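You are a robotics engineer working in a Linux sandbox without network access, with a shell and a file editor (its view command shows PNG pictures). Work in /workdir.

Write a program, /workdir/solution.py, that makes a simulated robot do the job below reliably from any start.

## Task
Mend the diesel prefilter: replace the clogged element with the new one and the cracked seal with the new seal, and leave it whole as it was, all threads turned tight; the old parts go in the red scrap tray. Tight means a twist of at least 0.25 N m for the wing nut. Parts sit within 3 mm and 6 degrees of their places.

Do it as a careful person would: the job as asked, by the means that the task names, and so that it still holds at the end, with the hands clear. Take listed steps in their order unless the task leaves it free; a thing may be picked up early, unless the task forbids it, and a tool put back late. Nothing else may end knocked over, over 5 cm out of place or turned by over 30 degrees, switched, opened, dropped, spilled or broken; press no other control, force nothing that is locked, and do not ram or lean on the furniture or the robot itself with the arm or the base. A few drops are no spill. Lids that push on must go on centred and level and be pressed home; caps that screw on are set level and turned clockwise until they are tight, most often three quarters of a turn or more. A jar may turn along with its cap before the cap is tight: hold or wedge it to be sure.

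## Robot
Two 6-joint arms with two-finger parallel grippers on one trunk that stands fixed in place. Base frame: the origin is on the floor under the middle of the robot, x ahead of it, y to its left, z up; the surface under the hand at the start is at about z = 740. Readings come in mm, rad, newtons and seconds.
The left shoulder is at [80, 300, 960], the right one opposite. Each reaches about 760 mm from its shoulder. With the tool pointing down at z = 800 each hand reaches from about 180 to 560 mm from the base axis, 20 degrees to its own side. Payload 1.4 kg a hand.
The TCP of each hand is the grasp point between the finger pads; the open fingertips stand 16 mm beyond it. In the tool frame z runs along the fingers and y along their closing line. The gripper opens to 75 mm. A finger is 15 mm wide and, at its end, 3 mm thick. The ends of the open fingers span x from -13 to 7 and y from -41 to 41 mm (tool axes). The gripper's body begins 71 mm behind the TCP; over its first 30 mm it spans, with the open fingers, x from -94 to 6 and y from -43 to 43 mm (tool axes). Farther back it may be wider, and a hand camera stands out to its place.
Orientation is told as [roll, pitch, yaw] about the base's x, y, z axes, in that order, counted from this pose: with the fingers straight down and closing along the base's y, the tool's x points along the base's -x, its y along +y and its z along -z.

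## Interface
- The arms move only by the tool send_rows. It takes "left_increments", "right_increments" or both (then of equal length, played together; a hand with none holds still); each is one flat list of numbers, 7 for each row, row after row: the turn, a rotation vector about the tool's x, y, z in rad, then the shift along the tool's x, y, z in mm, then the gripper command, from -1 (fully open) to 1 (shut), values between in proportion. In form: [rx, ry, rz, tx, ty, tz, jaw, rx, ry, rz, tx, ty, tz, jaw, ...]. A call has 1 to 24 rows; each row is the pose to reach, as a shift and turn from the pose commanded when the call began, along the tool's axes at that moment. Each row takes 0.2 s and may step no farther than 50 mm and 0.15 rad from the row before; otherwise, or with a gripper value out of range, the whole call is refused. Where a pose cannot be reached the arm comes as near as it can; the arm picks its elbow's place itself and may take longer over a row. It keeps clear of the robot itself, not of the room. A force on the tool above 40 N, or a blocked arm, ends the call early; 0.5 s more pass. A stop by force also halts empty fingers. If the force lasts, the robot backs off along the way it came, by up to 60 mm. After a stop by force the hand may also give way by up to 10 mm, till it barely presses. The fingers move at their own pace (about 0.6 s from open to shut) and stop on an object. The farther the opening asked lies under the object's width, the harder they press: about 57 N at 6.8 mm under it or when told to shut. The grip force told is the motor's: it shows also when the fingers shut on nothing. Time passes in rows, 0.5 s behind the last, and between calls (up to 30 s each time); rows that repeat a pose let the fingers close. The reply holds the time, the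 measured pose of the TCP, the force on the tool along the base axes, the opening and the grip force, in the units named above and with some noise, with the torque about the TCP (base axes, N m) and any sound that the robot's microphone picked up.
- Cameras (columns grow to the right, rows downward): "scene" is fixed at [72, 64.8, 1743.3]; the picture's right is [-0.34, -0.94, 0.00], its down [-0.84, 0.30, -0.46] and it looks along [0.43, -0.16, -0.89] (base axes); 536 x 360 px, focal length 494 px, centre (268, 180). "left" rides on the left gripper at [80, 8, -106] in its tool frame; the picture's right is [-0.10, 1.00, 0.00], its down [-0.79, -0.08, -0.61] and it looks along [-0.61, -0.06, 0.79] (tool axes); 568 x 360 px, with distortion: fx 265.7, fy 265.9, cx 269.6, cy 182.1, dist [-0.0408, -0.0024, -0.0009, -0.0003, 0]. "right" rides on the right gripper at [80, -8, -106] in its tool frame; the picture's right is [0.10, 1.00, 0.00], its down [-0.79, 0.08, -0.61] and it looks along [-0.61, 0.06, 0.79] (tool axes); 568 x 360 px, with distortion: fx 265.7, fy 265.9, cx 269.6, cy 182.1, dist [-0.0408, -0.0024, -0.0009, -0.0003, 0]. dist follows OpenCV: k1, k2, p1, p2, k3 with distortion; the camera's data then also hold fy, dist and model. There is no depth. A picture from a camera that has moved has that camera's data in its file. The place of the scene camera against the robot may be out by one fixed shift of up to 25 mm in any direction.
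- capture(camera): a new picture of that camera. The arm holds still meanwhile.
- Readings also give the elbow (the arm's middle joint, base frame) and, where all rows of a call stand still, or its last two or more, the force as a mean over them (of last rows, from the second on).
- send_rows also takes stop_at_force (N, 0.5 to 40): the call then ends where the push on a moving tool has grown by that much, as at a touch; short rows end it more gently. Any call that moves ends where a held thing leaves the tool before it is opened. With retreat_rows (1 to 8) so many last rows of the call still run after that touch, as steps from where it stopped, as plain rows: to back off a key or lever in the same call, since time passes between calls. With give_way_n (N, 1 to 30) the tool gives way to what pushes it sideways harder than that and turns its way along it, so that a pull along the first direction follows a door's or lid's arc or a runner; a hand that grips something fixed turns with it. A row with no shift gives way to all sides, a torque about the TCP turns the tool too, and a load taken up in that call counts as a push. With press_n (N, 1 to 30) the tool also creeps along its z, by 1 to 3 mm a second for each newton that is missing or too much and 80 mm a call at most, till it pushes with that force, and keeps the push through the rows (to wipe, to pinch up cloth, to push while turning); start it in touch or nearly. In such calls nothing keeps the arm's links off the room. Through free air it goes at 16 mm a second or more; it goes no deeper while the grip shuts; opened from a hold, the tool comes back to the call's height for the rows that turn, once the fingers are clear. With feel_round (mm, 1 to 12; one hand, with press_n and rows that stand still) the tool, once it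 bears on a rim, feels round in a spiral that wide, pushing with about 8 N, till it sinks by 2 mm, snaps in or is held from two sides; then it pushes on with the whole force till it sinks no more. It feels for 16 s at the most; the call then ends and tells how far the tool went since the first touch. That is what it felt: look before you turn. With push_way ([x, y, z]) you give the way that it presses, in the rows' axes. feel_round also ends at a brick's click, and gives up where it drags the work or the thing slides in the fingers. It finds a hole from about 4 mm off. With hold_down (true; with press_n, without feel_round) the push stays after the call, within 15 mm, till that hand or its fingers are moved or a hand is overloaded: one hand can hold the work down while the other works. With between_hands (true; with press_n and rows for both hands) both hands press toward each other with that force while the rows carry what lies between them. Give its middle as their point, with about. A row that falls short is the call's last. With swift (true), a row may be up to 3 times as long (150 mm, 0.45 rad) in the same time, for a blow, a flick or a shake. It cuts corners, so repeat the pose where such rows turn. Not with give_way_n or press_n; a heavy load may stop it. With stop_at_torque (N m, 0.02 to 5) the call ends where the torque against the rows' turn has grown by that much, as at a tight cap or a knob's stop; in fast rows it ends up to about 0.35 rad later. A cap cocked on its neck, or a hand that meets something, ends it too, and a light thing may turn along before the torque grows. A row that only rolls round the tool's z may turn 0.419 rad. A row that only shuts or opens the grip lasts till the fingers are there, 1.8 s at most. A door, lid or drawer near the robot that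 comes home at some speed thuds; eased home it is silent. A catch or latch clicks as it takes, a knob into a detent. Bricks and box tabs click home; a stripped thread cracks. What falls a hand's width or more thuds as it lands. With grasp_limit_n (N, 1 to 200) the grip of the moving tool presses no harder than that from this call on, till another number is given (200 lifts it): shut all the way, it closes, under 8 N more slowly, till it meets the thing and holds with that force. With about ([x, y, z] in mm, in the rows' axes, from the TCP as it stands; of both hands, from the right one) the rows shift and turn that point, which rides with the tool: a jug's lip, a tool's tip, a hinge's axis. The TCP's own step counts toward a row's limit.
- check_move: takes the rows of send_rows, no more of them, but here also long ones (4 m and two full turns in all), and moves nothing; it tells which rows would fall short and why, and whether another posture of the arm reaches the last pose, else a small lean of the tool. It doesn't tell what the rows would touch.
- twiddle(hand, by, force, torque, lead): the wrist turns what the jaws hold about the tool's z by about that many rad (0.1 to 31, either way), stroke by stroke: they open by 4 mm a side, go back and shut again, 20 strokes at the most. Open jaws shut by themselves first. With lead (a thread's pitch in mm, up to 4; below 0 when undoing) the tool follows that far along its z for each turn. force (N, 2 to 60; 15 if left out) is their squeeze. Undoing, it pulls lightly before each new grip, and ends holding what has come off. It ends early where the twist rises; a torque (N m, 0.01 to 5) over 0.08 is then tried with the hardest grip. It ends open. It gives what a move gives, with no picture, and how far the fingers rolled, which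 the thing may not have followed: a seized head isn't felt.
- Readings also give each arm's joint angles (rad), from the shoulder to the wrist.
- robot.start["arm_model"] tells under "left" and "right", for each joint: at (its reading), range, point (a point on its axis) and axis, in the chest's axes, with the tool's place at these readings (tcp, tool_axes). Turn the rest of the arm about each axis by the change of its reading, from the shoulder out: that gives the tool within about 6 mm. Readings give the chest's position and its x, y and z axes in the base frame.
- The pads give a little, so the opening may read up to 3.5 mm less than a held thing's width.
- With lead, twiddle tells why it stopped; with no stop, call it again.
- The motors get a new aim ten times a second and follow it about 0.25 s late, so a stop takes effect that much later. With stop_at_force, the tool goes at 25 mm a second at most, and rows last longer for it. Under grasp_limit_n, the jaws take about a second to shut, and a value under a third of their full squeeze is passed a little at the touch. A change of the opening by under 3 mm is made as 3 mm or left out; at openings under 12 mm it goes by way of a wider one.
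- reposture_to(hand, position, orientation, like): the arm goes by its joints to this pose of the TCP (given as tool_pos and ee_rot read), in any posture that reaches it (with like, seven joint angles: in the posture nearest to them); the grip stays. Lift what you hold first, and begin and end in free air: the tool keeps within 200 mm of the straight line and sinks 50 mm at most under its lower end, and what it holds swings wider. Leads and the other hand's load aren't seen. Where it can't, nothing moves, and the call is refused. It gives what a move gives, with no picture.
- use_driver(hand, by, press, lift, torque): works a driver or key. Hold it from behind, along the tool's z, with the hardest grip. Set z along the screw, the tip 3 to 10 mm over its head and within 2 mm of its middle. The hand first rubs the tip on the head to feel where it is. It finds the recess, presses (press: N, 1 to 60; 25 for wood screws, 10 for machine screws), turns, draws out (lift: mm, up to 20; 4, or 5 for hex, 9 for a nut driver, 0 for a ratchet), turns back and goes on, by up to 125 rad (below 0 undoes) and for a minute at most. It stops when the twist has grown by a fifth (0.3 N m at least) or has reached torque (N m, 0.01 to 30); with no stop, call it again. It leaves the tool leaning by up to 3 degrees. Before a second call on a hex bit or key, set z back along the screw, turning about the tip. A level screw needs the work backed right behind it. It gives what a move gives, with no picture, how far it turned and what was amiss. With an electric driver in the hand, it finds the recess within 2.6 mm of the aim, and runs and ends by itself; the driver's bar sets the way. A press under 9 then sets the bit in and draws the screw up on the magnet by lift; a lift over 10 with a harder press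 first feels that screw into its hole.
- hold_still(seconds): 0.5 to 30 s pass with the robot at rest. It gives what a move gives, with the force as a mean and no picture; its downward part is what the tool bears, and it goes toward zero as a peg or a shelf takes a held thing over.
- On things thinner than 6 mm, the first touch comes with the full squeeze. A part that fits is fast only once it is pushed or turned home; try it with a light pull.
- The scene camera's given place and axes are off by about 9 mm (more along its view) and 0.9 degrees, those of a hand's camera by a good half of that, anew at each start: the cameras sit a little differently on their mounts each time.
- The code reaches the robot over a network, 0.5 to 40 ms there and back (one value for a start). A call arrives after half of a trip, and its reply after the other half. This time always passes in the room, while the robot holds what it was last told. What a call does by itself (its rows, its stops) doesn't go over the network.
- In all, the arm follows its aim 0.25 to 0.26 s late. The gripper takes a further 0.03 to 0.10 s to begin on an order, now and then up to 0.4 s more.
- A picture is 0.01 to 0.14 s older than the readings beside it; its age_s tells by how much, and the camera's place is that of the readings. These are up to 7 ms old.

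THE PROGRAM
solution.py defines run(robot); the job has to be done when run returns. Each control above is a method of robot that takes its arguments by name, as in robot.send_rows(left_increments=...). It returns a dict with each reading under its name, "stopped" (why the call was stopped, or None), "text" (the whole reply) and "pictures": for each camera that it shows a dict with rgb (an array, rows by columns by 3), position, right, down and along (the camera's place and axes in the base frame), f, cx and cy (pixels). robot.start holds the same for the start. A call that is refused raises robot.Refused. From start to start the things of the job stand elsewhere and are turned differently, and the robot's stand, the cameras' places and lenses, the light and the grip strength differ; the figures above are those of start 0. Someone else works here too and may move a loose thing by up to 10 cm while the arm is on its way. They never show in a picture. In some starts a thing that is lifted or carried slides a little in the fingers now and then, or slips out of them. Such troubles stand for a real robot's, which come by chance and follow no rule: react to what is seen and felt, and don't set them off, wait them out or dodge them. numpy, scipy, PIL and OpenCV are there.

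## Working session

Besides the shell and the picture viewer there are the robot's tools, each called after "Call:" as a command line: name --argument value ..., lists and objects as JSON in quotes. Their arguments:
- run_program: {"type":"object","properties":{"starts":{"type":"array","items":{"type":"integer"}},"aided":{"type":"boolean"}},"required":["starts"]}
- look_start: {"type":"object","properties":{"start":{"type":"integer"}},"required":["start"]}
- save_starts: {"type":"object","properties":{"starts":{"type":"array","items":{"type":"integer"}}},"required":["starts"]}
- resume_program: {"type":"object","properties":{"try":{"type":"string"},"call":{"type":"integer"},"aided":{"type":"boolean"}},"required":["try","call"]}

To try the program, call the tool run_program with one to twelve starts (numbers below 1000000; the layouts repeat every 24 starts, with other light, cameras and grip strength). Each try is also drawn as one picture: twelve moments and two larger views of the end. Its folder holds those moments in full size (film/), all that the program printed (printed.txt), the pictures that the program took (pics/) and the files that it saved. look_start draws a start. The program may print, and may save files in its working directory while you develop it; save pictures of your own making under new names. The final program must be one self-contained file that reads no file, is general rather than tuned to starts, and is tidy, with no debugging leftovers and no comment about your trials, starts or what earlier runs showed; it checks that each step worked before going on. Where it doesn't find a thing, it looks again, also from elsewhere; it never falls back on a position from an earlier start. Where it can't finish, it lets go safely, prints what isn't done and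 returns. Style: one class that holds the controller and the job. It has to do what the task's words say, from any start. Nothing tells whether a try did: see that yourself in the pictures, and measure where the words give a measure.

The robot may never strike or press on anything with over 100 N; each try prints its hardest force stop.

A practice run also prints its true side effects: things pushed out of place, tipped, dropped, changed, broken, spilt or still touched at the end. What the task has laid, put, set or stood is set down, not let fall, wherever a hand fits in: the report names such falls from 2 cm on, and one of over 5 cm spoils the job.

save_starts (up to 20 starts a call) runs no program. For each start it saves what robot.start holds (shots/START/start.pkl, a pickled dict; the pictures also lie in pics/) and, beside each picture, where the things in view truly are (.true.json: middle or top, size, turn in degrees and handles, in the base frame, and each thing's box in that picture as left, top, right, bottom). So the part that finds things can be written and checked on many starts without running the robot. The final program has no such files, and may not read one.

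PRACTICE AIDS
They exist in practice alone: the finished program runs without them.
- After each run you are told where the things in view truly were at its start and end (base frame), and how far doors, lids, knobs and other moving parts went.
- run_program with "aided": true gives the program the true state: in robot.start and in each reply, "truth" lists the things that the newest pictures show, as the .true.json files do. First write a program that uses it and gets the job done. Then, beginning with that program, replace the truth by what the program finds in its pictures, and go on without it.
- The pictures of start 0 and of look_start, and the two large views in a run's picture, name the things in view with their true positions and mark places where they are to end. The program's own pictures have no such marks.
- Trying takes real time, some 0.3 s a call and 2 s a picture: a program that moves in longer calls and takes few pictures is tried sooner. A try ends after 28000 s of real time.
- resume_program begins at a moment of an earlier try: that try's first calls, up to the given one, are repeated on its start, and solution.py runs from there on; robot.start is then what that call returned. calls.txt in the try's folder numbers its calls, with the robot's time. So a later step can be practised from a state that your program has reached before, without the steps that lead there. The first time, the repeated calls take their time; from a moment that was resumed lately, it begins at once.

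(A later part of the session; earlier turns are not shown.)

```bash
cd /workdir && wc -l src/* dev/* && ls runs
```

```text
    89 src/10_head.py
    93 src/20_shapes.py
    35 src/25_parts.py
   239 src/30_class.py
   291 src/40_vision.py
    26 dev/e1.py
    28 dev/e10.py
    19 dev/e2.py
    18 dev/e3.py
    12 dev/e4.py
    16 dev/e5.py
    15 dev/e6.py
    44 dev/e7.py
    23 dev/e8.py
    38 dev/e9.py
    26 dev/finger.pkl
    32 dev/fitkin.py
    35 dev/fitkin2.py
   102 dev/geo.py
    21 dev/geo1.py
    21 dev/geo2.py
    47 dev/geo3.py
    40 dev/kin.py
    37 dev/lg.py
    30 dev/lib0.py
    37 dev/lib1.py
     2 dev/mk
    21 dev/mont.py
    18 dev/ortho.py
    44 dev/rec.py
    64 dev/sfm.py
    76 dev/sfm_004_start1.pkl
    86 dev/sfm_004_start1f.pkl
     9 dev/true4.pkl
    13 dev/true4b.pkl
    36 dev/vis0.py
    41 dev/x1.py
  1824 total
003_start0
004_start1
004_start23
005_start1
006_start16
007_start16
008_start16
009_start16
010_start16
011_start16
012_start16
013_start16
014_start16
015_start16
016_start16
017_start16
018_start16
019_start16
020_start16
021_start16
```

```bash
cd /workdir && cat src/10_head.py src/20_shapes.py src/25_parts.py
```

```text
"""Mend the diesel prefilter: new element, new seal, old parts into the scrap tray.

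The filter is bolted down, so it serves as the landmark on which both arms and their
cameras are calibrated. Every part is found by its colours, measured by its edges,
and measured again in the fingers before it is threaded over the stud.
Lengths are in mm, angles in rad, poses are 4 x 4 matrices.
"""
from itertools import product
from types import SimpleNamespace

import cv2
import numpy as np
from scipy.spatial.transform import Rotation

HANDS = ("right", "left")
BENCH = 740.0
OPEN = 75.0
DEGREE = np.pi / 180
X, Y, Z = np.eye(3)


# ---------------------------------------------------------------- poses

def frame(turn=(0, 0, 0), shift=(0, 0, 0)):
    """Pose(s) from rotation vector(s) and shift(s)."""
    turn, shift = np.broadcast_arrays(np.asarray(turn, float), np.asarray(shift, float))
    pose = np.zeros(turn.shape[:-1] + (4, 4))
    matrices = Rotation.from_rotvec(turn.reshape(-1, 3).copy()).as_matrix()
    pose[..., :3, :3] = matrices.reshape(turn.shape[:-1] + (3, 3))
    pose[..., :3, 3] = shift
    pose[..., 3, 3] = 1
    return pose


def shifted(shift):
    return frame(shift=shift)


def turned(axis, angle):
    return frame(turn=np.multiply.outer(angle, axis))


def step(change):
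    """Pose(s) from six numbers: the shift, then the rotation vector."""
    return frame(change[..., 3:], change[..., :3])


def gap(first, second):
    """The six numbers that lead from the first pose to the second, in the first one's axes."""
    between = np.linalg.inv(first) @ second
    turn = Rotation.from_matrix(between[..., :3, :3].reshape(-1, 3, 3)).as_rotvec()
    return np.concatenate([between[..., :3, 3], turn.reshape(between.shape[:-2] + (3,))], -1)


def carry(pose, points):
    """Points given in a pose's axes, in the axes outside it."""
    return np.atleast_2d(points) @ np.swapaxes(pose[..., :3, :3], -1, -2) + pose[..., None, :3, 3]


def unit(vectors):
    return vectors / (np.linalg.norm(vectors, axis=-1, keepdims=True) + 1e-12)


def wrap(angle, period=2 * np.pi):
    return (angle + period / 2) % period - period / 2


def bearing(vector):
    return np.arctan2(vector[..., 1], vector[..., 0])


def lean(pose):
    """The angle between a pose's z and the vertical."""
    return np.arccos(np.clip(pose[..., 2, 2], -1, 1))


def tool_pose(position, heading, tilt=0.0):
    """The tool pointing down, its camera looking along the heading, tilted toward the heading."""
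    return shifted(position) @ turned(Z, heading) @ turned(Y, np.pi - np.asarray(tilt))


def spread(shift, turn):
    """Covariance of a pose from its standard deviations."""
    return np.diag(np.r_[np.broadcast_to(shift, 3), np.broadcast_to(turn, 3)] ** 2.0)


def grid(*axes):
    return np.stack(np.meshgrid(*axes, indexing="ij"), -1).reshape(-1, len(axes)).astype(float)


# ---------------------------------------------------------------- shapes
# An edge is a row of nine numbers: point, direction, and the colour change that is
# expected when it is crossed from left to right (all zero: any change).

BRIGHTER = np.array([0.33, 0.34, 0.33])
WARMER = np.array([0.8, 0.2, -1.0])
REDDER = np.array([1.0, -1.0, 0.0])
ANY = np.zeros(3)
WOOD, GREY, WHITE, DARK, RED, BLUE, GREEN, YELLOW, NOT_WOOD = range(9)

FINGER_OUTLINE = np.array([
    (6.4, 20.5, -46), (6.1, 13.3, -28), (5.2, 7.3, -11), (5.2, 5.5, 0), (5.05, 2.7, 15.5),
    (4.5, 1.6, 16), (4.5, 0.25, 16), (-6.5, 0.25, 15.8), (-15.7, 0.1, 5), (-28.6, 0.75, -10),
    (-48.3, 2.1, -32)])


def line(start, end, count, change):
    start, end = np.asarray(start, float), np.asarray(end, float)
    points = start + np.outer((np.arange(count) + 0.7) / (count + 0.4), end - start)
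    return np.c_[points, np.tile(np.r_[unit(end - start), change], (count, 1))]


def circle(radius, height, count, centre=(0, 0)):
    angle = (np.arange(count) + 0.5) * 2 * np.pi / count
    return np.c_[centre[0] + radius * np.cos(angle), centre[1] + radius * np.sin(angle),
                 np.full(count, height)]


def rim(radius, height, count, change, centre=(0, 0)):
    return np.c_[circle(radius, height, count, centre), np.cross(Z, circle(1, 0, count)),
                 np.tile(change, (count, 1))]


def flanks(radius, foot, top, eye, count, change):
    """The two lines along which an upright cylinder is seen to end."""
    half = np.arccos(min(1.0, radius / (np.hypot(*eye[:2]) + 1e-9)))
    if half < 0.4:
        return np.zeros((0, 9))
    left, right = (radius * np.array([np.cos(a), np.sin(a)])
                   for a in (bearing(eye) + half, bearing(eye) - half))
    return np.r_[line([*left, foot], [*left, top], count, change),
                 line([*right, top], [*right, foot], count, change)]


def slab(low, high, eye, spacing, change):
    """The outline of a flat box between two corners."""
    corners = np.array([low[:2], (high[0], low[1]), high[:2], (low[0], high[1])], float)
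    sides = []
    for start, end in zip(corners, np.roll(corners, -1, 0)):
        along = end - start
        height = low[2] if (eye[:2] - start) @ (along[1], -along[0]) > 0 else high[2]
        count = int(np.linalg.norm(along) / spacing)
        sides.append(line([*start, height], [*end, height], count, change))
    return np.concatenate(sides)


def hoop(radius, thickness, height, eye, count, change):
    """The outer and inner outline of a ring of round section."""
    outer = rim(radius, height, count, change)
    inner = outer * np.repeat([1, -1, 1], 3)
    across = thickness * unit(np.cross(outer[:, 3:6], eye - outer[:, :3]))
    outer[:, :3] += across
    inner[:, :3] -= across
    return np.r_[outer, inner]


def behind(points, eye, cylinder, grown=0.0):
    """Which points an upright cylinder (x, y, radius, foot, top) hides from the eye."""
    x, y, radius, foot, top = cylinder
    ray = eye - points + 1e-9
    ends = (np.array([[foot - grown], [top + grown]]) - points[:, 2]) / ray[:, 2]
    first, last = np.maximum(ends.min(0), 0), np.minimum(ends.max(0), 1)
    offset = points[:, :2] - (x, y)
    nearest = np.clip(-(offset * ray[:, :2]).sum(1) / (ray[:, :2] ** 2).sum(1), first, last)
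    miss = np.linalg.norm(offset + nearest[:, None] * ray[:, :2], axis=1)
    return (first < last) & (miss < radius + grown)


def patch(points, colour, weight, normals=(0, 0, 0)):
    """Rows of point, outward normal (zero: seen from all sides), colour and weight."""
    points = np.atleast_2d(points)
    return np.c_[points, np.broadcast_to(normals, points.shape),
                 np.tile([colour, weight / len(points)], (len(points), 1))]


def finger_edges(opening):
    edges = []
    for side in (1, -1):
        outline = (FINGER_OUTLINE + Y * opening / 2) * (1, side, 1)
        edges += [line(a, b, 4, side * BRIGHTER) for a, b in zip(outline, outline[1:])]
    return np.concatenate(edges)


def head_edges(eye):
    washers = [rim(7.95, 10, 10, -BRIGHTER, centre) for centre in product((-37, 37), (-62, 62))]
    return np.concatenate([
        slab((-49.5, -74.55, 3.2), (49.5, 74.55, 7.4), eye, 5, WARMER),
        slab((-47.95, -45.1, 9.1), (-36.15, 45.1, 9.1), eye, 3.9, -BRIGHTER),
        rim(33.6, 34, 16, ANY), *washers])


def bowl_edges(eye):
    return rim(27.75, 92, 48, ANY)


SHAPES = {
    "head": SimpleNamespace(
        edges=head_edges,
        solids=[(0, 0, 33.6, 8, 34), (0, 0, 26, 34, 50), (0, 0, 22, 50, 63), (0, 0, 5, 63, 161)]
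        + [(0, y, 9.5, 12, 30) for y in (-66, -54, -41, 41, 54, 66)],
        patches=np.concatenate([
            patch(grid([-2, 2], [-68, -63], [23]), BLUE, 2),
            patch(grid([-2, 2], [63, 68], [23]), RED, 2),
            patch(grid([-42], [-42, 42], [9]), WHITE, 0.5),
            patch(grid([-44, -30, 22, 44], [-69, -50, 50, 69], [8]), GREY, 3),
            patch(grid([-58, 58], [-66, -40, 40, 66], [4]), WOOD, 1.5),
            patch(grid([-42, -25, 25, 42], [-83, 83], [4]), WOOD, 1.5)])),
    "bowl": SimpleNamespace(
        edges=bowl_edges, solids=[(0, 0, 28, 0, 92)],
        patches=np.concatenate([patch(circle(23, 92, 12), GREY, 2, Z)])),
    "nut": SimpleNamespace(
        edges=lambda eye: rim(4.6, 13.8, 12, BRIGHTER), solids=[(0, 0, 9.5, 0, 14)] + [(0, y, 4, 4, 23) for y in (-19, -13, 13, 19)],
        patches=np.concatenate([patch(circle(7, 13, 6), YELLOW, 1, Z)])),
}
SEATS = {"old seal": 50, "new seal": 50, "old element": 63, "new element": 63,
         "collar": 123, "bowl": 56, "nut": 148}
```

```bash
cd /workdir && cat src/30_class.py
```

```text
# ---------------------------------------------------------------- the arms' errors
# What is estimated for each arm, as slices of one vector, and how well it is known beforehand.

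OFFSETS, SAG, PLAY, MOUNT, STAND = (slice(6 * i, 6 * i + 6) for i in range(5))
USUAL_ERRORS = np.zeros(30)
USUAL_ERRORS[PLAY] = np.array([-0.18, -0.02, 0, 0, -0.09, -0.03]) * DEGREE
ERROR_SIZES = np.r_[
    np.full(6, 2.2 * DEGREE),
    np.array([0.01, 0.8, 0.8, 0.8, 0.8, 0.01]) * DEGREE,
    np.array([0.1, 0.05, 0.05, 0.05, 0.08, 0.08]) * DEGREE,
    3.5, 3.5, 7, np.full(3, 0.35 * DEGREE),
    20, 20, 15, 1.2 * DEGREE, 1.2 * DEGREE, 3 * DEGREE]
JOINT_SLACK = np.array([0.06, 0.04, 0.04, 0.06, 0.06, 0.06]) * DEGREE
LAG = np.array([3.5, 6, 6, 5, 5.5, 5]) * 1e-3


class PrefilterMender:
    """The controller of both arms, what they see, and the job itself."""

    def __init__(self, robot):
        self.robot = robot
        self.reading = robot.start
        self.arms = [self.build_arm(name) for name in HANDS]
        self.things = {}
        self.random = np.random.default_rng(0)

    # ------------------------------------------------------------ kinematics

    def build_arm(self, name):
        """An arm's link lengths, joint ranges and state, from the model in the first reading."""
        model, used = self.reading["arm_model"][name], [0, 1, 3, 4, 5, 6]
        chest = np.array(self.reading["chest position"])
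        points, axes = np.array(model["point"])[used] + chest, np.array(model["axis"])[used]
        tool = frame(Rotation.from_matrix(np.transpose(model["tool_axes"])).as_rotvec(),
                     model["tcp"] + chest)
        shoulder = np.r_[points[0, :2], points[1, 2]]
        wrist = points[5] + axes[5] * ((points[4] - points[5]) @ axes[5])
        arm = SimpleNamespace(
            name=name, side=np.sign(shoulder[1]), shoulder=shoulder,
            links=np.linalg.norm(np.diff([shoulder, *points[1:4], wrist], axis=0), axis=1),
            wrist=carry(np.linalg.inv(tool), wrist)[0], limits=None,
            errors=USUAL_ERRORS.copy(), doubt=np.diag(ERROR_SIZES ** 2),
            sightings=[], finger_sightings=[], play=np.zeros(6), slack=np.zeros(6),
            gain=np.ones(3, np.float32), width=OPEN, load=None, hold=None)
        joints = self.inverse(arm, tool)[0]
        own_axes = gap(tool, self.forward(arm, joints + 0.1 * np.eye(6)))[:, 3:] @ tool[:3, :3].T
        sense = np.sign((own_axes * axes).sum(1))
        room = np.array(model["range"])[used].T - np.array(model["at"])[used]
        arm.limits = np.sort(joints + sense * room, axis=0)
        arm.aim = self.read_pose(arm)
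        arm.joints = arm.goal = self.inverse(arm, arm.aim)[0]
        picture = self.reading["pictures"][name]
        axes = np.c_[picture["right"], picture["down"], picture["along"]]
        camera = frame(Rotation.from_matrix(axes).as_rotvec(), picture["position"])
        arm.mount = np.linalg.inv(arm.aim) @ camera
        return arm

    def read(self, arm, what):
        return np.array(self.reading[f"{arm.name}_{what}"], float)

    def read_pose(self, arm):
        turn = Rotation.from_euler("xyz", self.read(arm, "ee_rot")).as_rotvec()
        return frame(turn, self.read(arm, "tool_pos")) @ turned(Y, np.pi)

    @staticmethod
    def forward(arm, joints):
        """The tool's pose at these joint angles, for a faultless arm."""
        pitches = np.cumsum(joints[..., 1:4], -1)
        out = arm.links[0] + np.sin(pitches) @ arm.links[1:]
        up = np.cos(pitches) @ arm.links[1:]
        return (frame(np.multiply.outer(joints[..., 0], Z), arm.shoulder)
                @ frame(np.multiply.outer(pitches[..., 2], Y), np.stack([out, 0 * out, up], -1))
                @ turned(X, joints[..., 4]) @ turned(Z, joints[..., 5]) @ shifted(-arm.wrist))

    @staticmethod
    def inverse(arm, pose):
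        """Joint angles for a pose, and the angle left to the nearest limit (negative: no reach)."""
        wrist = carry(pose, arm.wrist)[..., 0, :] - arm.shoulder
        swing = bearing(wrist)
        local = turned(Z, -swing) @ pose
        pitch = np.arctan2(local[..., 0, 2], local[..., 2, 2]) % (2 * np.pi)
        inset, upper, fore, hand = arm.links
        out = np.hypot(wrist[..., 0], wrist[..., 1]) - inset - hand * np.sin(pitch)
        up = wrist[..., 2] - hand * np.cos(pitch)
        stretch = (out ** 2 + up ** 2 - upper ** 2 - fore ** 2) / (2 * upper * fore)
        elbow = np.arccos(np.clip(stretch, -1, 1))
        lift = np.arctan2(out, up) - np.arctan2(fore * np.sin(elbow), upper + fore * np.cos(elbow))
        joints = np.stack([swing, lift, elbow, pitch - lift - elbow,
                           -np.arcsin(np.clip(local[..., 1, 2], -1, 1)),
                           np.arctan2(local[..., 1, 0], local[..., 1, 1])], -1)
        if arm.limits is None:
            return joints, None
        room = np.minimum(joints - arm.limits[0], arm.limits[1] - joints).min(-1)
        return joints, np.minimum(room, elbow - 0.3)

    @staticmethod
    def joint_errors(errors, joints, play):
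        """How far the joints truly stand from their readings: offset, sag and play."""
        upper, fore, hand = np.moveaxis(np.sin(np.cumsum(joints[..., 1:4], -1)), -1, 0)
        weight = np.stack([0 * hand, 0.55 * upper + 0.4 * fore + 0.1 * hand, fore + 0.3 * hand,
                           hand, np.sin(joints[..., 4]), 0 * hand], -1)
        return errors[OFFSETS] + errors[SAG] * weight + errors[PLAY] * play

    @staticmethod
    def stand(arm, errors):
        return shifted(arm.shoulder) @ step(errors[STAND]) @ shifted(-arm.shoulder)

    def true_pose(self, arm, errors, joints, play):
        true_joints = joints + self.joint_errors(errors, joints, play)
        return self.stand(arm, errors) @ self.forward(arm, true_joints)

    def tool(self, arm):
        """Where the tool truly is."""
        return self.true_pose(arm, arm.errors, arm.joints + arm.slack, arm.play)

    def solve(self, arm, pose):
        """The joint readings at which the tool truly has this pose, and the room to the limits."""
        true_joints, room = self.inverse(arm, np.linalg.inv(self.stand(arm, arm.errors)) @ pose)
        joints = true_joints
        for _ in range(2):
            joints = true_joints - self.joint_errors(arm.errors, joints, arm.play)
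        joints = joints - arm.slack
        spare = np.minimum(joints - arm.limits[0], arm.limits[1] - joints).min(-1)
        return joints, np.minimum(np.minimum(spare, joints[..., 2] - 0.3), room)

    # ------------------------------------------------------------ moving

    def note(self, reply):
        """Take in a reply's readings."""
        self.reading = reply
        for arm in self.arms:
            joints = self.inverse(arm, self.read_pose(arm))[0]
            self.track(arm, joints)

    @staticmethod
    def track(arm, joints):
        """Follow on which side each joint's play is taken up."""
        moved = joints - arm.joints
        arm.play = np.clip(arm.play + moved / 0.004, -1, 1)
        arm.slack = arm.slack * np.exp(-np.abs(moved).max() / 0.5)
        arm.joints = joints

    def send(self, arm, path, widths=None, **options):
        """Play a path of joint angles, one row each. Returns why it was stopped, or None.

        Each joint's aim runs ahead by as much as friction makes the joint trail it.
        """
        path = np.atleast_2d(path)
        widths = np.broadcast_to(arm.width if widths is None else widths, len(path))
        ahead, aims = np.zeros(6), []
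        for before, joints in zip(np.vstack([arm.goal, path]), path):
            ahead = np.clip(ahead + (joints - before) / 0.003, -1, 1)
            aims.append(joints + LAG * ahead)
        poses = self.forward(arm, np.array(aims))
        if np.allclose(path, arm.goal, atol=1e-7):
            poses[:] = arm.aim
        for first in range(0, len(poses), 24):
            part = slice(first, first + 24)
            rows = gap(arm.aim, poses[part])
            rows = np.c_[rows[:, 3:], rows[:, :3], np.clip(1 - 2 * widths[part] / OPEN, -1, 1)]
            self.reading = self.robot.send_rows(
                **{f"{arm.name}_increments": rows.round(7).ravel().tolist()}, **options)
            arm.aim, arm.goal, arm.width = poses[part][-1], path[part][-1], widths[part][-1]
            stopped = self.reading["stopped"]
            if "out of reach" in self.reading["text"]:
                stopped = stopped or "out of reach"
            if stopped or "press_n" in options or "give_way_n" in options:
                self.take_over(arm, self.reading)
            else:
                if np.abs(path[part] - arm.joints).max() > 0.05:
                    miss = self.inverse(arm, self.read_pose(arm))[0] - arm.goal
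                    for joints in path[part]:
                        self.track(arm, joints + miss)
                self.note(self.reading)
            if stopped:
                return stopped
        return None

    def take_over(self, arm, reply):
        """Go on from where a call that steers by itself has left the arm."""
        self.note(reply)
        arm.aim, arm.goal = self.read_pose(arm), arm.joints

    def trim(self, arm):
        """In free air: put most of what the hand is off its path down to its command."""
        miss = gap(self.forward(arm, arm.goal), self.read_pose(arm))
        size = np.linalg.norm(miss / np.repeat([3, 0.02], 3))
        arm.aim = arm.aim @ step(miss * size ** 2 / (1 + size ** 2))
        arm.goal = arm.joints

    def goal_tool(self, arm):
        """Where the tool would truly be if it followed its path exactly."""
        return self.true_pose(arm, arm.errors, arm.goal + arm.slack, arm.play)

    def paced(self, arm, corners, pace):
        """Rows along a path of joint angles, none longer than the pace."""
        corners = np.vstack([arm.goal, corners])
        fine = np.vstack([corners[:1]] + [np.linspace(a, b, 13)[1:]
                                          for a, b in zip(corners, corners[1:])])
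        poses = self.forward(arm, fine)
        steps = np.linalg.norm(gap(poses[:-1], poses[1:]).reshape(-1, 2, 3), axis=2)
        time = np.r_[0, np.cumsum((steps / (pace, 0.115)).max(1) + 1e-9)]
        moments = np.linspace(0, time[-1], int(np.ceil(time[-1])) + 1)[1:]
        return np.transpose([np.interp(moments, time, column) for column in fine.T])

    def glide(self, arm, goal, pace=20.0, rest=0, **options):
        """Move the tool in a straight line."""
        start = self.goal_tool(arm)
        poses = start @ step(np.outer(np.linspace(0, 1, 9)[1:], gap(start, goal)))
        path = self.paced(arm, self.solve(arm, poses)[0], pace)
        return self.send(arm, np.vstack([path] + [path[-1:]] * rest), **options)

    def settle(self, arm, goal, tolerance, point=(0, 0, 0), tries=6):
        """Nudge the free arm until a point on the tool stands over its goal.

        The last millimetres are made with the wrist, whose friction counts least.
        """
        for attempt in range(tries + 1):
            tool = self.tool(arm)
            miss = (carry(goal, point) - carry(tool, point))[0]
            near = np.linalg.norm(miss) < 4.5 and np.linalg.norm(gap(tool, goal)[3:]) < 0.025
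            if near and np.hypot(*miss[:2]) < tolerance:
                return True
            if attempt == tries:
                return False
            joints = self.solve(arm, goal)[0]
            if near:
                bends = 0.01 * np.eye(6)[3:5]
                bent = self.true_pose(arm, arm.errors, arm.joints + arm.slack + bends, arm.play)
                ways = carry(bent, point)[:, 0] - carry(tool, point)
                joints = arm.joints + np.linalg.solve(ways[:, :2].T, miss[:2]) @ bends
            self.trim(arm)
            self.send(arm, self.paced(arm, joints, 20))

    def jaws(self, arm, width, rows=2, **options):
        """Open or shut the fingers where the hand stands. Returns the opening reached."""
        self.send(arm, np.tile(arm.goal, (rows, 1)), width, **options)
        return float(self.read(arm, "opening"))
```

```bash
cd /workdir && cat src/40_vision.py
```

```text
    # ------------------------------------------------------------ seeing

    def look(self, arm):
        """A picture of this arm's camera, its colours set by the wood of the bench."""
        picture = self.robot.capture(camera=arm.name)["pictures"][arm.name]
        image = cv2.GaussianBlur(np.asarray(picture["rgb"], np.float32), (0, 0), 0.6)
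        red, blue = self.tints(image)
        wood = (red > 0.12) & (red < 0.5) & (blue < -0.2) & (blue > -0.7) & (image[..., 0] > 60)
        if wood.mean() > 0.05:
            arm.gain = np.float32([163, 125, 86]) / np.median(image[wood], axis=0)
        view = SimpleNamespace(arm=arm, lens=picture, image=image * arm.gain, colours=None,
                               joints=arm.joints, play=arm.play, slack=arm.slack,
                               opening=float(self.read(arm, "opening")))
        view.clear = self.clear_of_fingers(view)
        return view

    @staticmethod
    def tints(image):
        logs = np.log(image + 10)
        return logs[..., 0] - logs[..., 1], logs[..., 2] - logs[..., 1]

    def colours(self, view):
        """For each colour and pixel: 1 where it is that colour, -1 where not, 0 where unknown."""
        if view.colours is None:
            red, blue = self.tints(view.image)
            light = view.image.mean(2)
            grey = (0.24 - np.hypot(red - 0.02, blue + 0.02)) / 0.06
            wood = np.minimum((1 - np.hypot((red - 0.29) / 0.2, (blue + 0.38) / 0.2)) / 0.25,
                              (light - 55) / 15)
            maps = np.clip([
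                wood, grey, np.minimum(grey, (light - 125) / 25), (62 - light) / 15,
                np.minimum(red - 0.58, blue + 0.38) / 0.1,
                np.minimum((blue - 0.25) / 0.1, (light - 42) / 10),
                np.minimum(-0.15 - red, -0.15 - blue) / 0.1,
                np.minimum(-0.6 - blue, 0.7 - red) / 0.08, -wood], -1, 1)
            maps = np.array([cv2.GaussianBlur(layer, (0, 0), 1.0) for layer in maps])
            view.colours = np.pad(maps * view.clear, ((0, 0), (1, 1), (1, 1)))
        return view.colours

    def view_tool(self, view):
        return self.true_pose(view.arm, view.arm.errors, view.joints + view.slack, view.play)

    def camera(self, view):
        return self.view_tool(view) @ view.arm.mount @ step(view.arm.errors[MOUNT])

    @staticmethod
    def project(view, points):
        """Pixels of points given in the camera's axes."""
        lens = view.lens
        depth = np.maximum(points[..., 2], 0.6 * np.hypot(points[..., 0], points[..., 1]) + 1e-6)
        x, y = points[..., 0] / depth, points[..., 1] / depth
        k1, k2, p1, p2, k3 = lens["dist"]
        square = x * x + y * y
        scale = 1 + square * (k1 + square * (k2 + square * k3))
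        column = lens["f"] * (x * scale + 2 * p1 * x * y + p2 * (square + 2 * x * x))
        row = lens["fy"] * (y * scale + 2 * p2 * x * y + p1 * (square + 2 * y * y))
        return np.stack([column + lens["cx"] - 0.5, row + lens["cy"] - 0.5], -1)

    def clear_of_fingers(self, view):
        """The pixels that the gripper leaves free."""
        to_camera = np.linalg.inv(view.arm.mount @ step(view.arm.errors[MOUNT]))
        finger = np.r_[[(7, 31, -73), (7, 25, -55)], FINGER_OUTLINE, [(-90, 2, -71)]]
        outlines = [(finger + Y * view.opening / 2) * (1, side, 1) for side in (1, -1)]
        outlines.append([(7, -62, -69), (7, 62, -69), (7, 62, -130), (7, -62, -130)])
        covered = np.zeros(view.image.shape[:2], np.uint8)
        for outline in outlines:
            pixels = self.project(view, carry(to_camera, outline))
            cv2.fillPoly(covered, [np.round(pixels).astype(np.int32)], 1)
        covered[[0, -1]] = covered[:, [0, -1]] = 1
        return cv2.dilate(covered, np.ones((7, 7), np.uint8)) == 0

    def in_sight(self, view, points, but=()):
        """Which points the camera sees past the fingers and past the known things."""
        camera = self.camera(view)
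        pixels = self.project(view, carry(np.linalg.inv(camera), points))
        pixels = np.clip(np.round(pixels), 0, np.array(view.clear.shape[::-1]) - 1).astype(int)
        seen = view.clear[pixels[:, 1], pixels[:, 0]]
        things = dict(self.things)
        if view.arm.load:
            things[view.arm.load] = self.view_tool(view) @ view.arm.hold
        for name, pose in things.items():
            if name not in but:
                local = carry(np.linalg.inv(pose), np.r_[points, [camera[:3, 3]]])
                for solid in SHAPES[name].solids:
                    seen &= ~behind(local[:-1], local[-1], solid, 1.5) | self.touches(local[:-1], solid)
                    seen &= ~behind(local[:-1], local[-1], solid, -0.7)
        return seen

    @staticmethod
    def touches(points, solid):
        x, y, radius, foot, top = solid
        return ((np.hypot(points[:, 0] - x, points[:, 1] - y) < radius + 2)
                & (points[:, 2] > foot - 2) & (points[:, 2] < top + 2))

    def visible_edges(self, view, name, pose):
        """A thing's edges that this view can show, in the thing's axes."""
        eye = carry(np.linalg.inv(pose), self.camera(view)[:3, 3])[0]
        edges = SHAPES[name].edges(eye)
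        seen = self.in_sight(view, carry(pose, edges[:, :3]), but=[name])
        for solid in SHAPES[name].solids:
            seen &= ~behind(edges[:, :3], eye, solid, -0.7)
        return edges[seen]

    def trace(self, view, relative, edges, reach):
        """Search across each edge. Returns the pixels found, their normals, and which count."""
        pixels = self.project(view, carry(relative, edges[:, :3]))
        along = unit(self.project(view, carry(relative, edges[:, :3] + 0.1 * edges[:, 3:6]))
                     - pixels)
        normals = along[:, ::-1] * (-1, 1)
        offsets = np.arange(-reach - 1, reach + 1.01, 0.25)
        across = pixels[:, None] + offsets[:, None] * normals[:, None]
        profile = sum(cv2.remap(view.image, np.float32(across + k * along[:, None]), None,
                                cv2.INTER_LINEAR, borderMode=cv2.BORDER_REPLICATE)
                      for k in (-1, 0, 1)) / 3
        slope, offsets = (profile[:, 6:] - profile[:, :-6]) / 1.5, offsets[3:-3]
        strength = np.where(edges[:, 6:].any(1)[:, None], (slope * edges[:, None, 6:]).sum(2),
                            np.linalg.norm(slope, axis=2) / np.sqrt(3))
        before, at, after = strength[:, :-2], strength[:, 1:-1], strength[:, 2:]
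        merit = at * (at >= before) * (at >= after) * np.exp(-0.5 * (offsets[1:-1] / reach) ** 2)
        best = np.arange(len(edges)), merit.argmax(1)
        fine = (before - after)[best] / (2 * (before - 2 * at + after)[best] - 1e-9)
        found = offsets[1:-1][best[1]] + 0.25 * np.clip(fine, -1, 1)
        return pixels + found[:, None] * normals, normals, merit[best] > 3

    def align(self, views, edges_of, expected, doubt, start=None, reaches=(5, 3, 2, 1.5)):
        """Fit a pose to the edges in the views, given where it is expected and how surely.

        Returns the pose, the share and number of edges that match, and what the pictures
        alone tell: an information matrix and their pull away from the fitted pose.
        """
        pose, prior = expected if start is None else start, np.linalg.inv(doubt)
        for reach in reaches:
            misses, slopes, found = [np.zeros(0)], [np.zeros((0, 6))], [np.zeros(0, bool)]
            for view in views:
                edges = edges_of(view, pose)
                if len(edges):
                    relative = np.linalg.inv(self.camera(view)) @ pose
                    pixels, normals, good = self.trace(view, relative, edges, reach)
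                    trials = relative @ step(np.r_[np.zeros((1, 6)), 1e-4 * np.eye(6)])
                    miss = ((self.project(view, carry(trials, edges[:, :3])) - pixels)
                            * normals).sum(2)
                    misses.append(miss[0])
                    slopes.append((miss[1:] - miss[0]).T / 1e-4)
                    found.append(good)
            miss, slope, found = map(np.concatenate, (misses, slopes, found))
            change, back = np.zeros(6), gap(pose, expected)
            for scale in np.geomspace(reach, reach / 4, 6):
                weight = 1.5 * found / (1 + ((miss + slope @ change) / scale) ** 2)
                information = slope.T @ (slope * weight[:, None])
                change = np.linalg.solve(information + prior,
                                         prior @ back - slope.T @ (weight * miss))
            pose, miss = pose @ step(change), miss + slope @ change
        matched = found & (np.abs(miss) < 0.9)
        return SimpleNamespace(pose=pose, share=matched.sum() / max(len(miss), 1),
                               count=matched.sum(), information=information,
                               pull=-slope.T @ (weight * miss))

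    def likeness(self, views, patches, poses):
        """How well the colours in the views suit each pose, from -1 to 1."""
        total = np.zeros(len(poses))
        for view, first in product(views, range(0, len(poses), 4000)):
            relative = np.linalg.inv(self.camera(view)) @ poses[first:first + 4000]
            points = carry(relative, patches[:, :3])
            normals = patches[:, 3:6] @ np.swapaxes(relative[:, :3, :3], 1, 2)
            maps = self.colours(view)
            pixels = np.clip(self.project(view, points) + 1.5, 0,
                             np.array(maps.shape[:0:-1]) - 1).astype(int)
            weights = patches[:, 7] * ((normals * points).sum(2) <= 0)
            values = maps[patches[:, 6].astype(int), pixels[..., 1], pixels[..., 0]]
            total[first:first + 4000] += (values * weights).sum(1) / weights.sum(1)
        return total / len(views)

    def home_in(self, views, patches, pose, doubt):
        """The pose near this one that suits the colours best, by narrowing random trials."""
        mean, cloud, prior = np.zeros(6), doubt, np.linalg.inv(doubt)
        for _ in range(7):
            trials = mean + self.random.normal(size=(600, 6)) @ np.linalg.cholesky(cloud).T
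            trials[0] = mean
            merit = (self.likeness(views, patches, pose @ step(trials))
                     - 0.004 * ((trials @ prior) * trials).sum(1))
            best = trials[np.argsort(-merit)[:30]]
            mean, cloud = best[:10].mean(0), np.cov(best.T) + 0.002 * doubt
        return pose @ step(mean)

    # ------------------------------------------------------------ calibrating

    def sight_fingers(self, view):
        """Measure from the open fingers how the camera sits on the hand."""
        arm, tool, edges = view.arm, self.view_tool(view), finger_edges(view.opening)
        swings = gap(np.eye(4), arm.mount @ step(np.diag(ERROR_SIZES[MOUNT]))
                     @ np.linalg.inv(arm.mount))
        starts = [(0, 0, 0)] if arm.finger_sightings else product((-1.2, 0, 1.2), repeat=3)
        fits = [self.align([view], lambda *_: edges, tool, swings.T @ swings,
                           tool @ step(np.array(start) @ swings[:3]), (12, 7, 4, 2, 1.5))
                for start in starts]
        fit = max(fits, key=lambda fit: fit.share)
        if fit.share > 0.7:
            arm.finger_sightings.append(self.sighting(view, fit, spread(0.1, 0.001)))
            self.calibrate(arm)
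            view.clear = self.clear_of_fingers(view)

    def sighting(self, view, fit, slack):
        """What a fit tells about the arm: a pose seen from the camera, and its weight."""
        doubt = np.linalg.inv(fit.information + np.linalg.inv(spread(30, 0.3)))
        seen = np.linalg.inv(self.camera(view)) @ fit.pose
        return SimpleNamespace(joints=view.joints, play=view.play, seen=seen,
                               bias=doubt @ fit.pull,
                               weight=np.linalg.inv(np.linalg.cholesky(doubt + slack)))

    def head_miss(self, arm, errors, joints, play, seen):
        """How far from its place the head appears with these errors."""
        camera = self.true_pose(arm, errors, joints, play) @ arm.mount @ step(errors[MOUNT])
        return gap(self.things["head"], camera @ seen)

    def calibrate(self, arm):
        """Estimate the arm's errors from all sightings of the head and of the fingers."""
        def stacked(sightings, field):
            return np.array([getattr(sighting, field) for sighting in sightings])

        def misses(errors):
            rows = [gap(np.eye(4), arm.mount @ step(errors[MOUNT]) @ sighting.seen)
                    for sighting in arm.finger_sightings]
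            if arm.sightings:
                rows += list(self.head_miss(arm, errors, *(
                    stacked(arm.sightings, field) for field in ("joints", "play", "seen"))))
            return np.einsum("nij,nj->ni", weights, rows + biases)

        everything = arm.finger_sightings + arm.sightings
        weights, biases = stacked(everything, "weight"), stacked(everything, "bias")
        for attempt in range(3):
            miss = misses(arm.errors)
            trust = np.repeat(1 / (1 + (miss ** 2).sum(1) / 20 * (attempt > 0)), 6)
            slope = np.transpose([(misses(arm.errors + 1e-3 * nudge) - miss).ravel() / 1e-3
                                  for nudge in np.diag(ERROR_SIZES)])
            doubt = np.linalg.inv(slope.T @ (slope * trust[:, None]) + np.eye(30))
            pull = slope.T @ (trust * miss.ravel()) + (arm.errors - USUAL_ERRORS) / ERROR_SIZES
            arm.errors = arm.errors - ERROR_SIZES * (doubt @ pull)
        arm.doubt = doubt * np.outer(ERROR_SIZES, ERROR_SIZES)

    def sight_head(self, view, stack=("head",)):
        """Fix the camera's place by the filter's head, and by parts that sit centred on it."""
        arm, head = view.arm, self.things["head"]

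        def edges_of(view, pose):
            known = dict(self.things)
            moved = pose @ np.linalg.inv(head)
            self.things = {name: moved @ place for name, place in known.items()}
            edges = [self.visible_edges(view, name, self.things[name])
                     + SEATS.get(name, 0) * np.eye(9)[2] for name in stack]
            self.things = known
            return np.concatenate(edges)

        seen = np.linalg.inv(self.camera(view)) @ head
        joints = view.joints + view.slack
        by_errors = np.transpose([self.head_miss(arm, arm.errors + nudge, joints, view.play, seen)
                                  for nudge in 1e-5 * np.eye(30)]) / 1e-5
        by_slack = self.head_miss(arm, arm.errors, joints + np.diag(JOINT_SLACK), view.play, seen).T
        doubt = by_errors @ arm.doubt @ by_errors.T + 6 * by_slack @ by_slack.T + spread(0.3, 0.001)
        start = head
        if np.trace(doubt[:3, :3]) > 4 ** 2:
            patches = np.concatenate([SHAPES[name].patches + SEATS.get(name, 0) * np.eye(8)[2]
                                      for name in stack])
            start = self.home_in([view], patches, head, doubt)
        fit = self.align([view], edges_of, head, doubt, start, (7, 5, 3, 2, 1.5))
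        if fit.share < 0.6 or fit.count < 45:
            return False
        sighting = self.sighting(view, fit, by_slack @ by_slack.T)
        arm.sightings.append(sighting)
        self.calibrate(arm)
        miss = self.head_miss(arm, arm.errors, view.joints, view.play, sighting.seen)
        miss = sighting.weight.T @ sighting.weight @ (miss + sighting.bias)
        view.slack = -JOINT_SLACK * (by_slack.T @ miss)
        if view.joints is arm.joints:
            arm.slack = view.slack
        return True

    def find_head(self, view):
        """Search a view for the whole filter. Returns its likeness and pose."""
        patches = np.concatenate([SHAPES[name].patches + SEATS.get(name, 0) * np.eye(8)[2]
                                  for name in ("head", "bowl", "nut")])
        ports = patches[np.isin(patches[:, 6], (BLUE, RED))][::4]
        places = grid(np.arange(180, 680, 7), np.arange(-520, 520, 7), [BENCH])
        poses = (shifted(places)[:, None] @ turned(Z, np.arange(30) * np.pi / 15)).reshape(-1, 4, 4)
        poses = poses[np.argsort(-self.likeness([view], ports * (1, 1, 1, 0, 0, 0, 1, 1), poses))[:12000]]
        merit = self.likeness([view], patches, poses)
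        pose = self.home_in([view], patches, poses[merit.argmax()], spread(8, (0.05, 0.05, 0.1)))
        return self.likeness([view], patches, pose[None])[0], pose

    def seat(self, name):
        return self.things["head"] @ shifted(SEATS[name] * Z)
```

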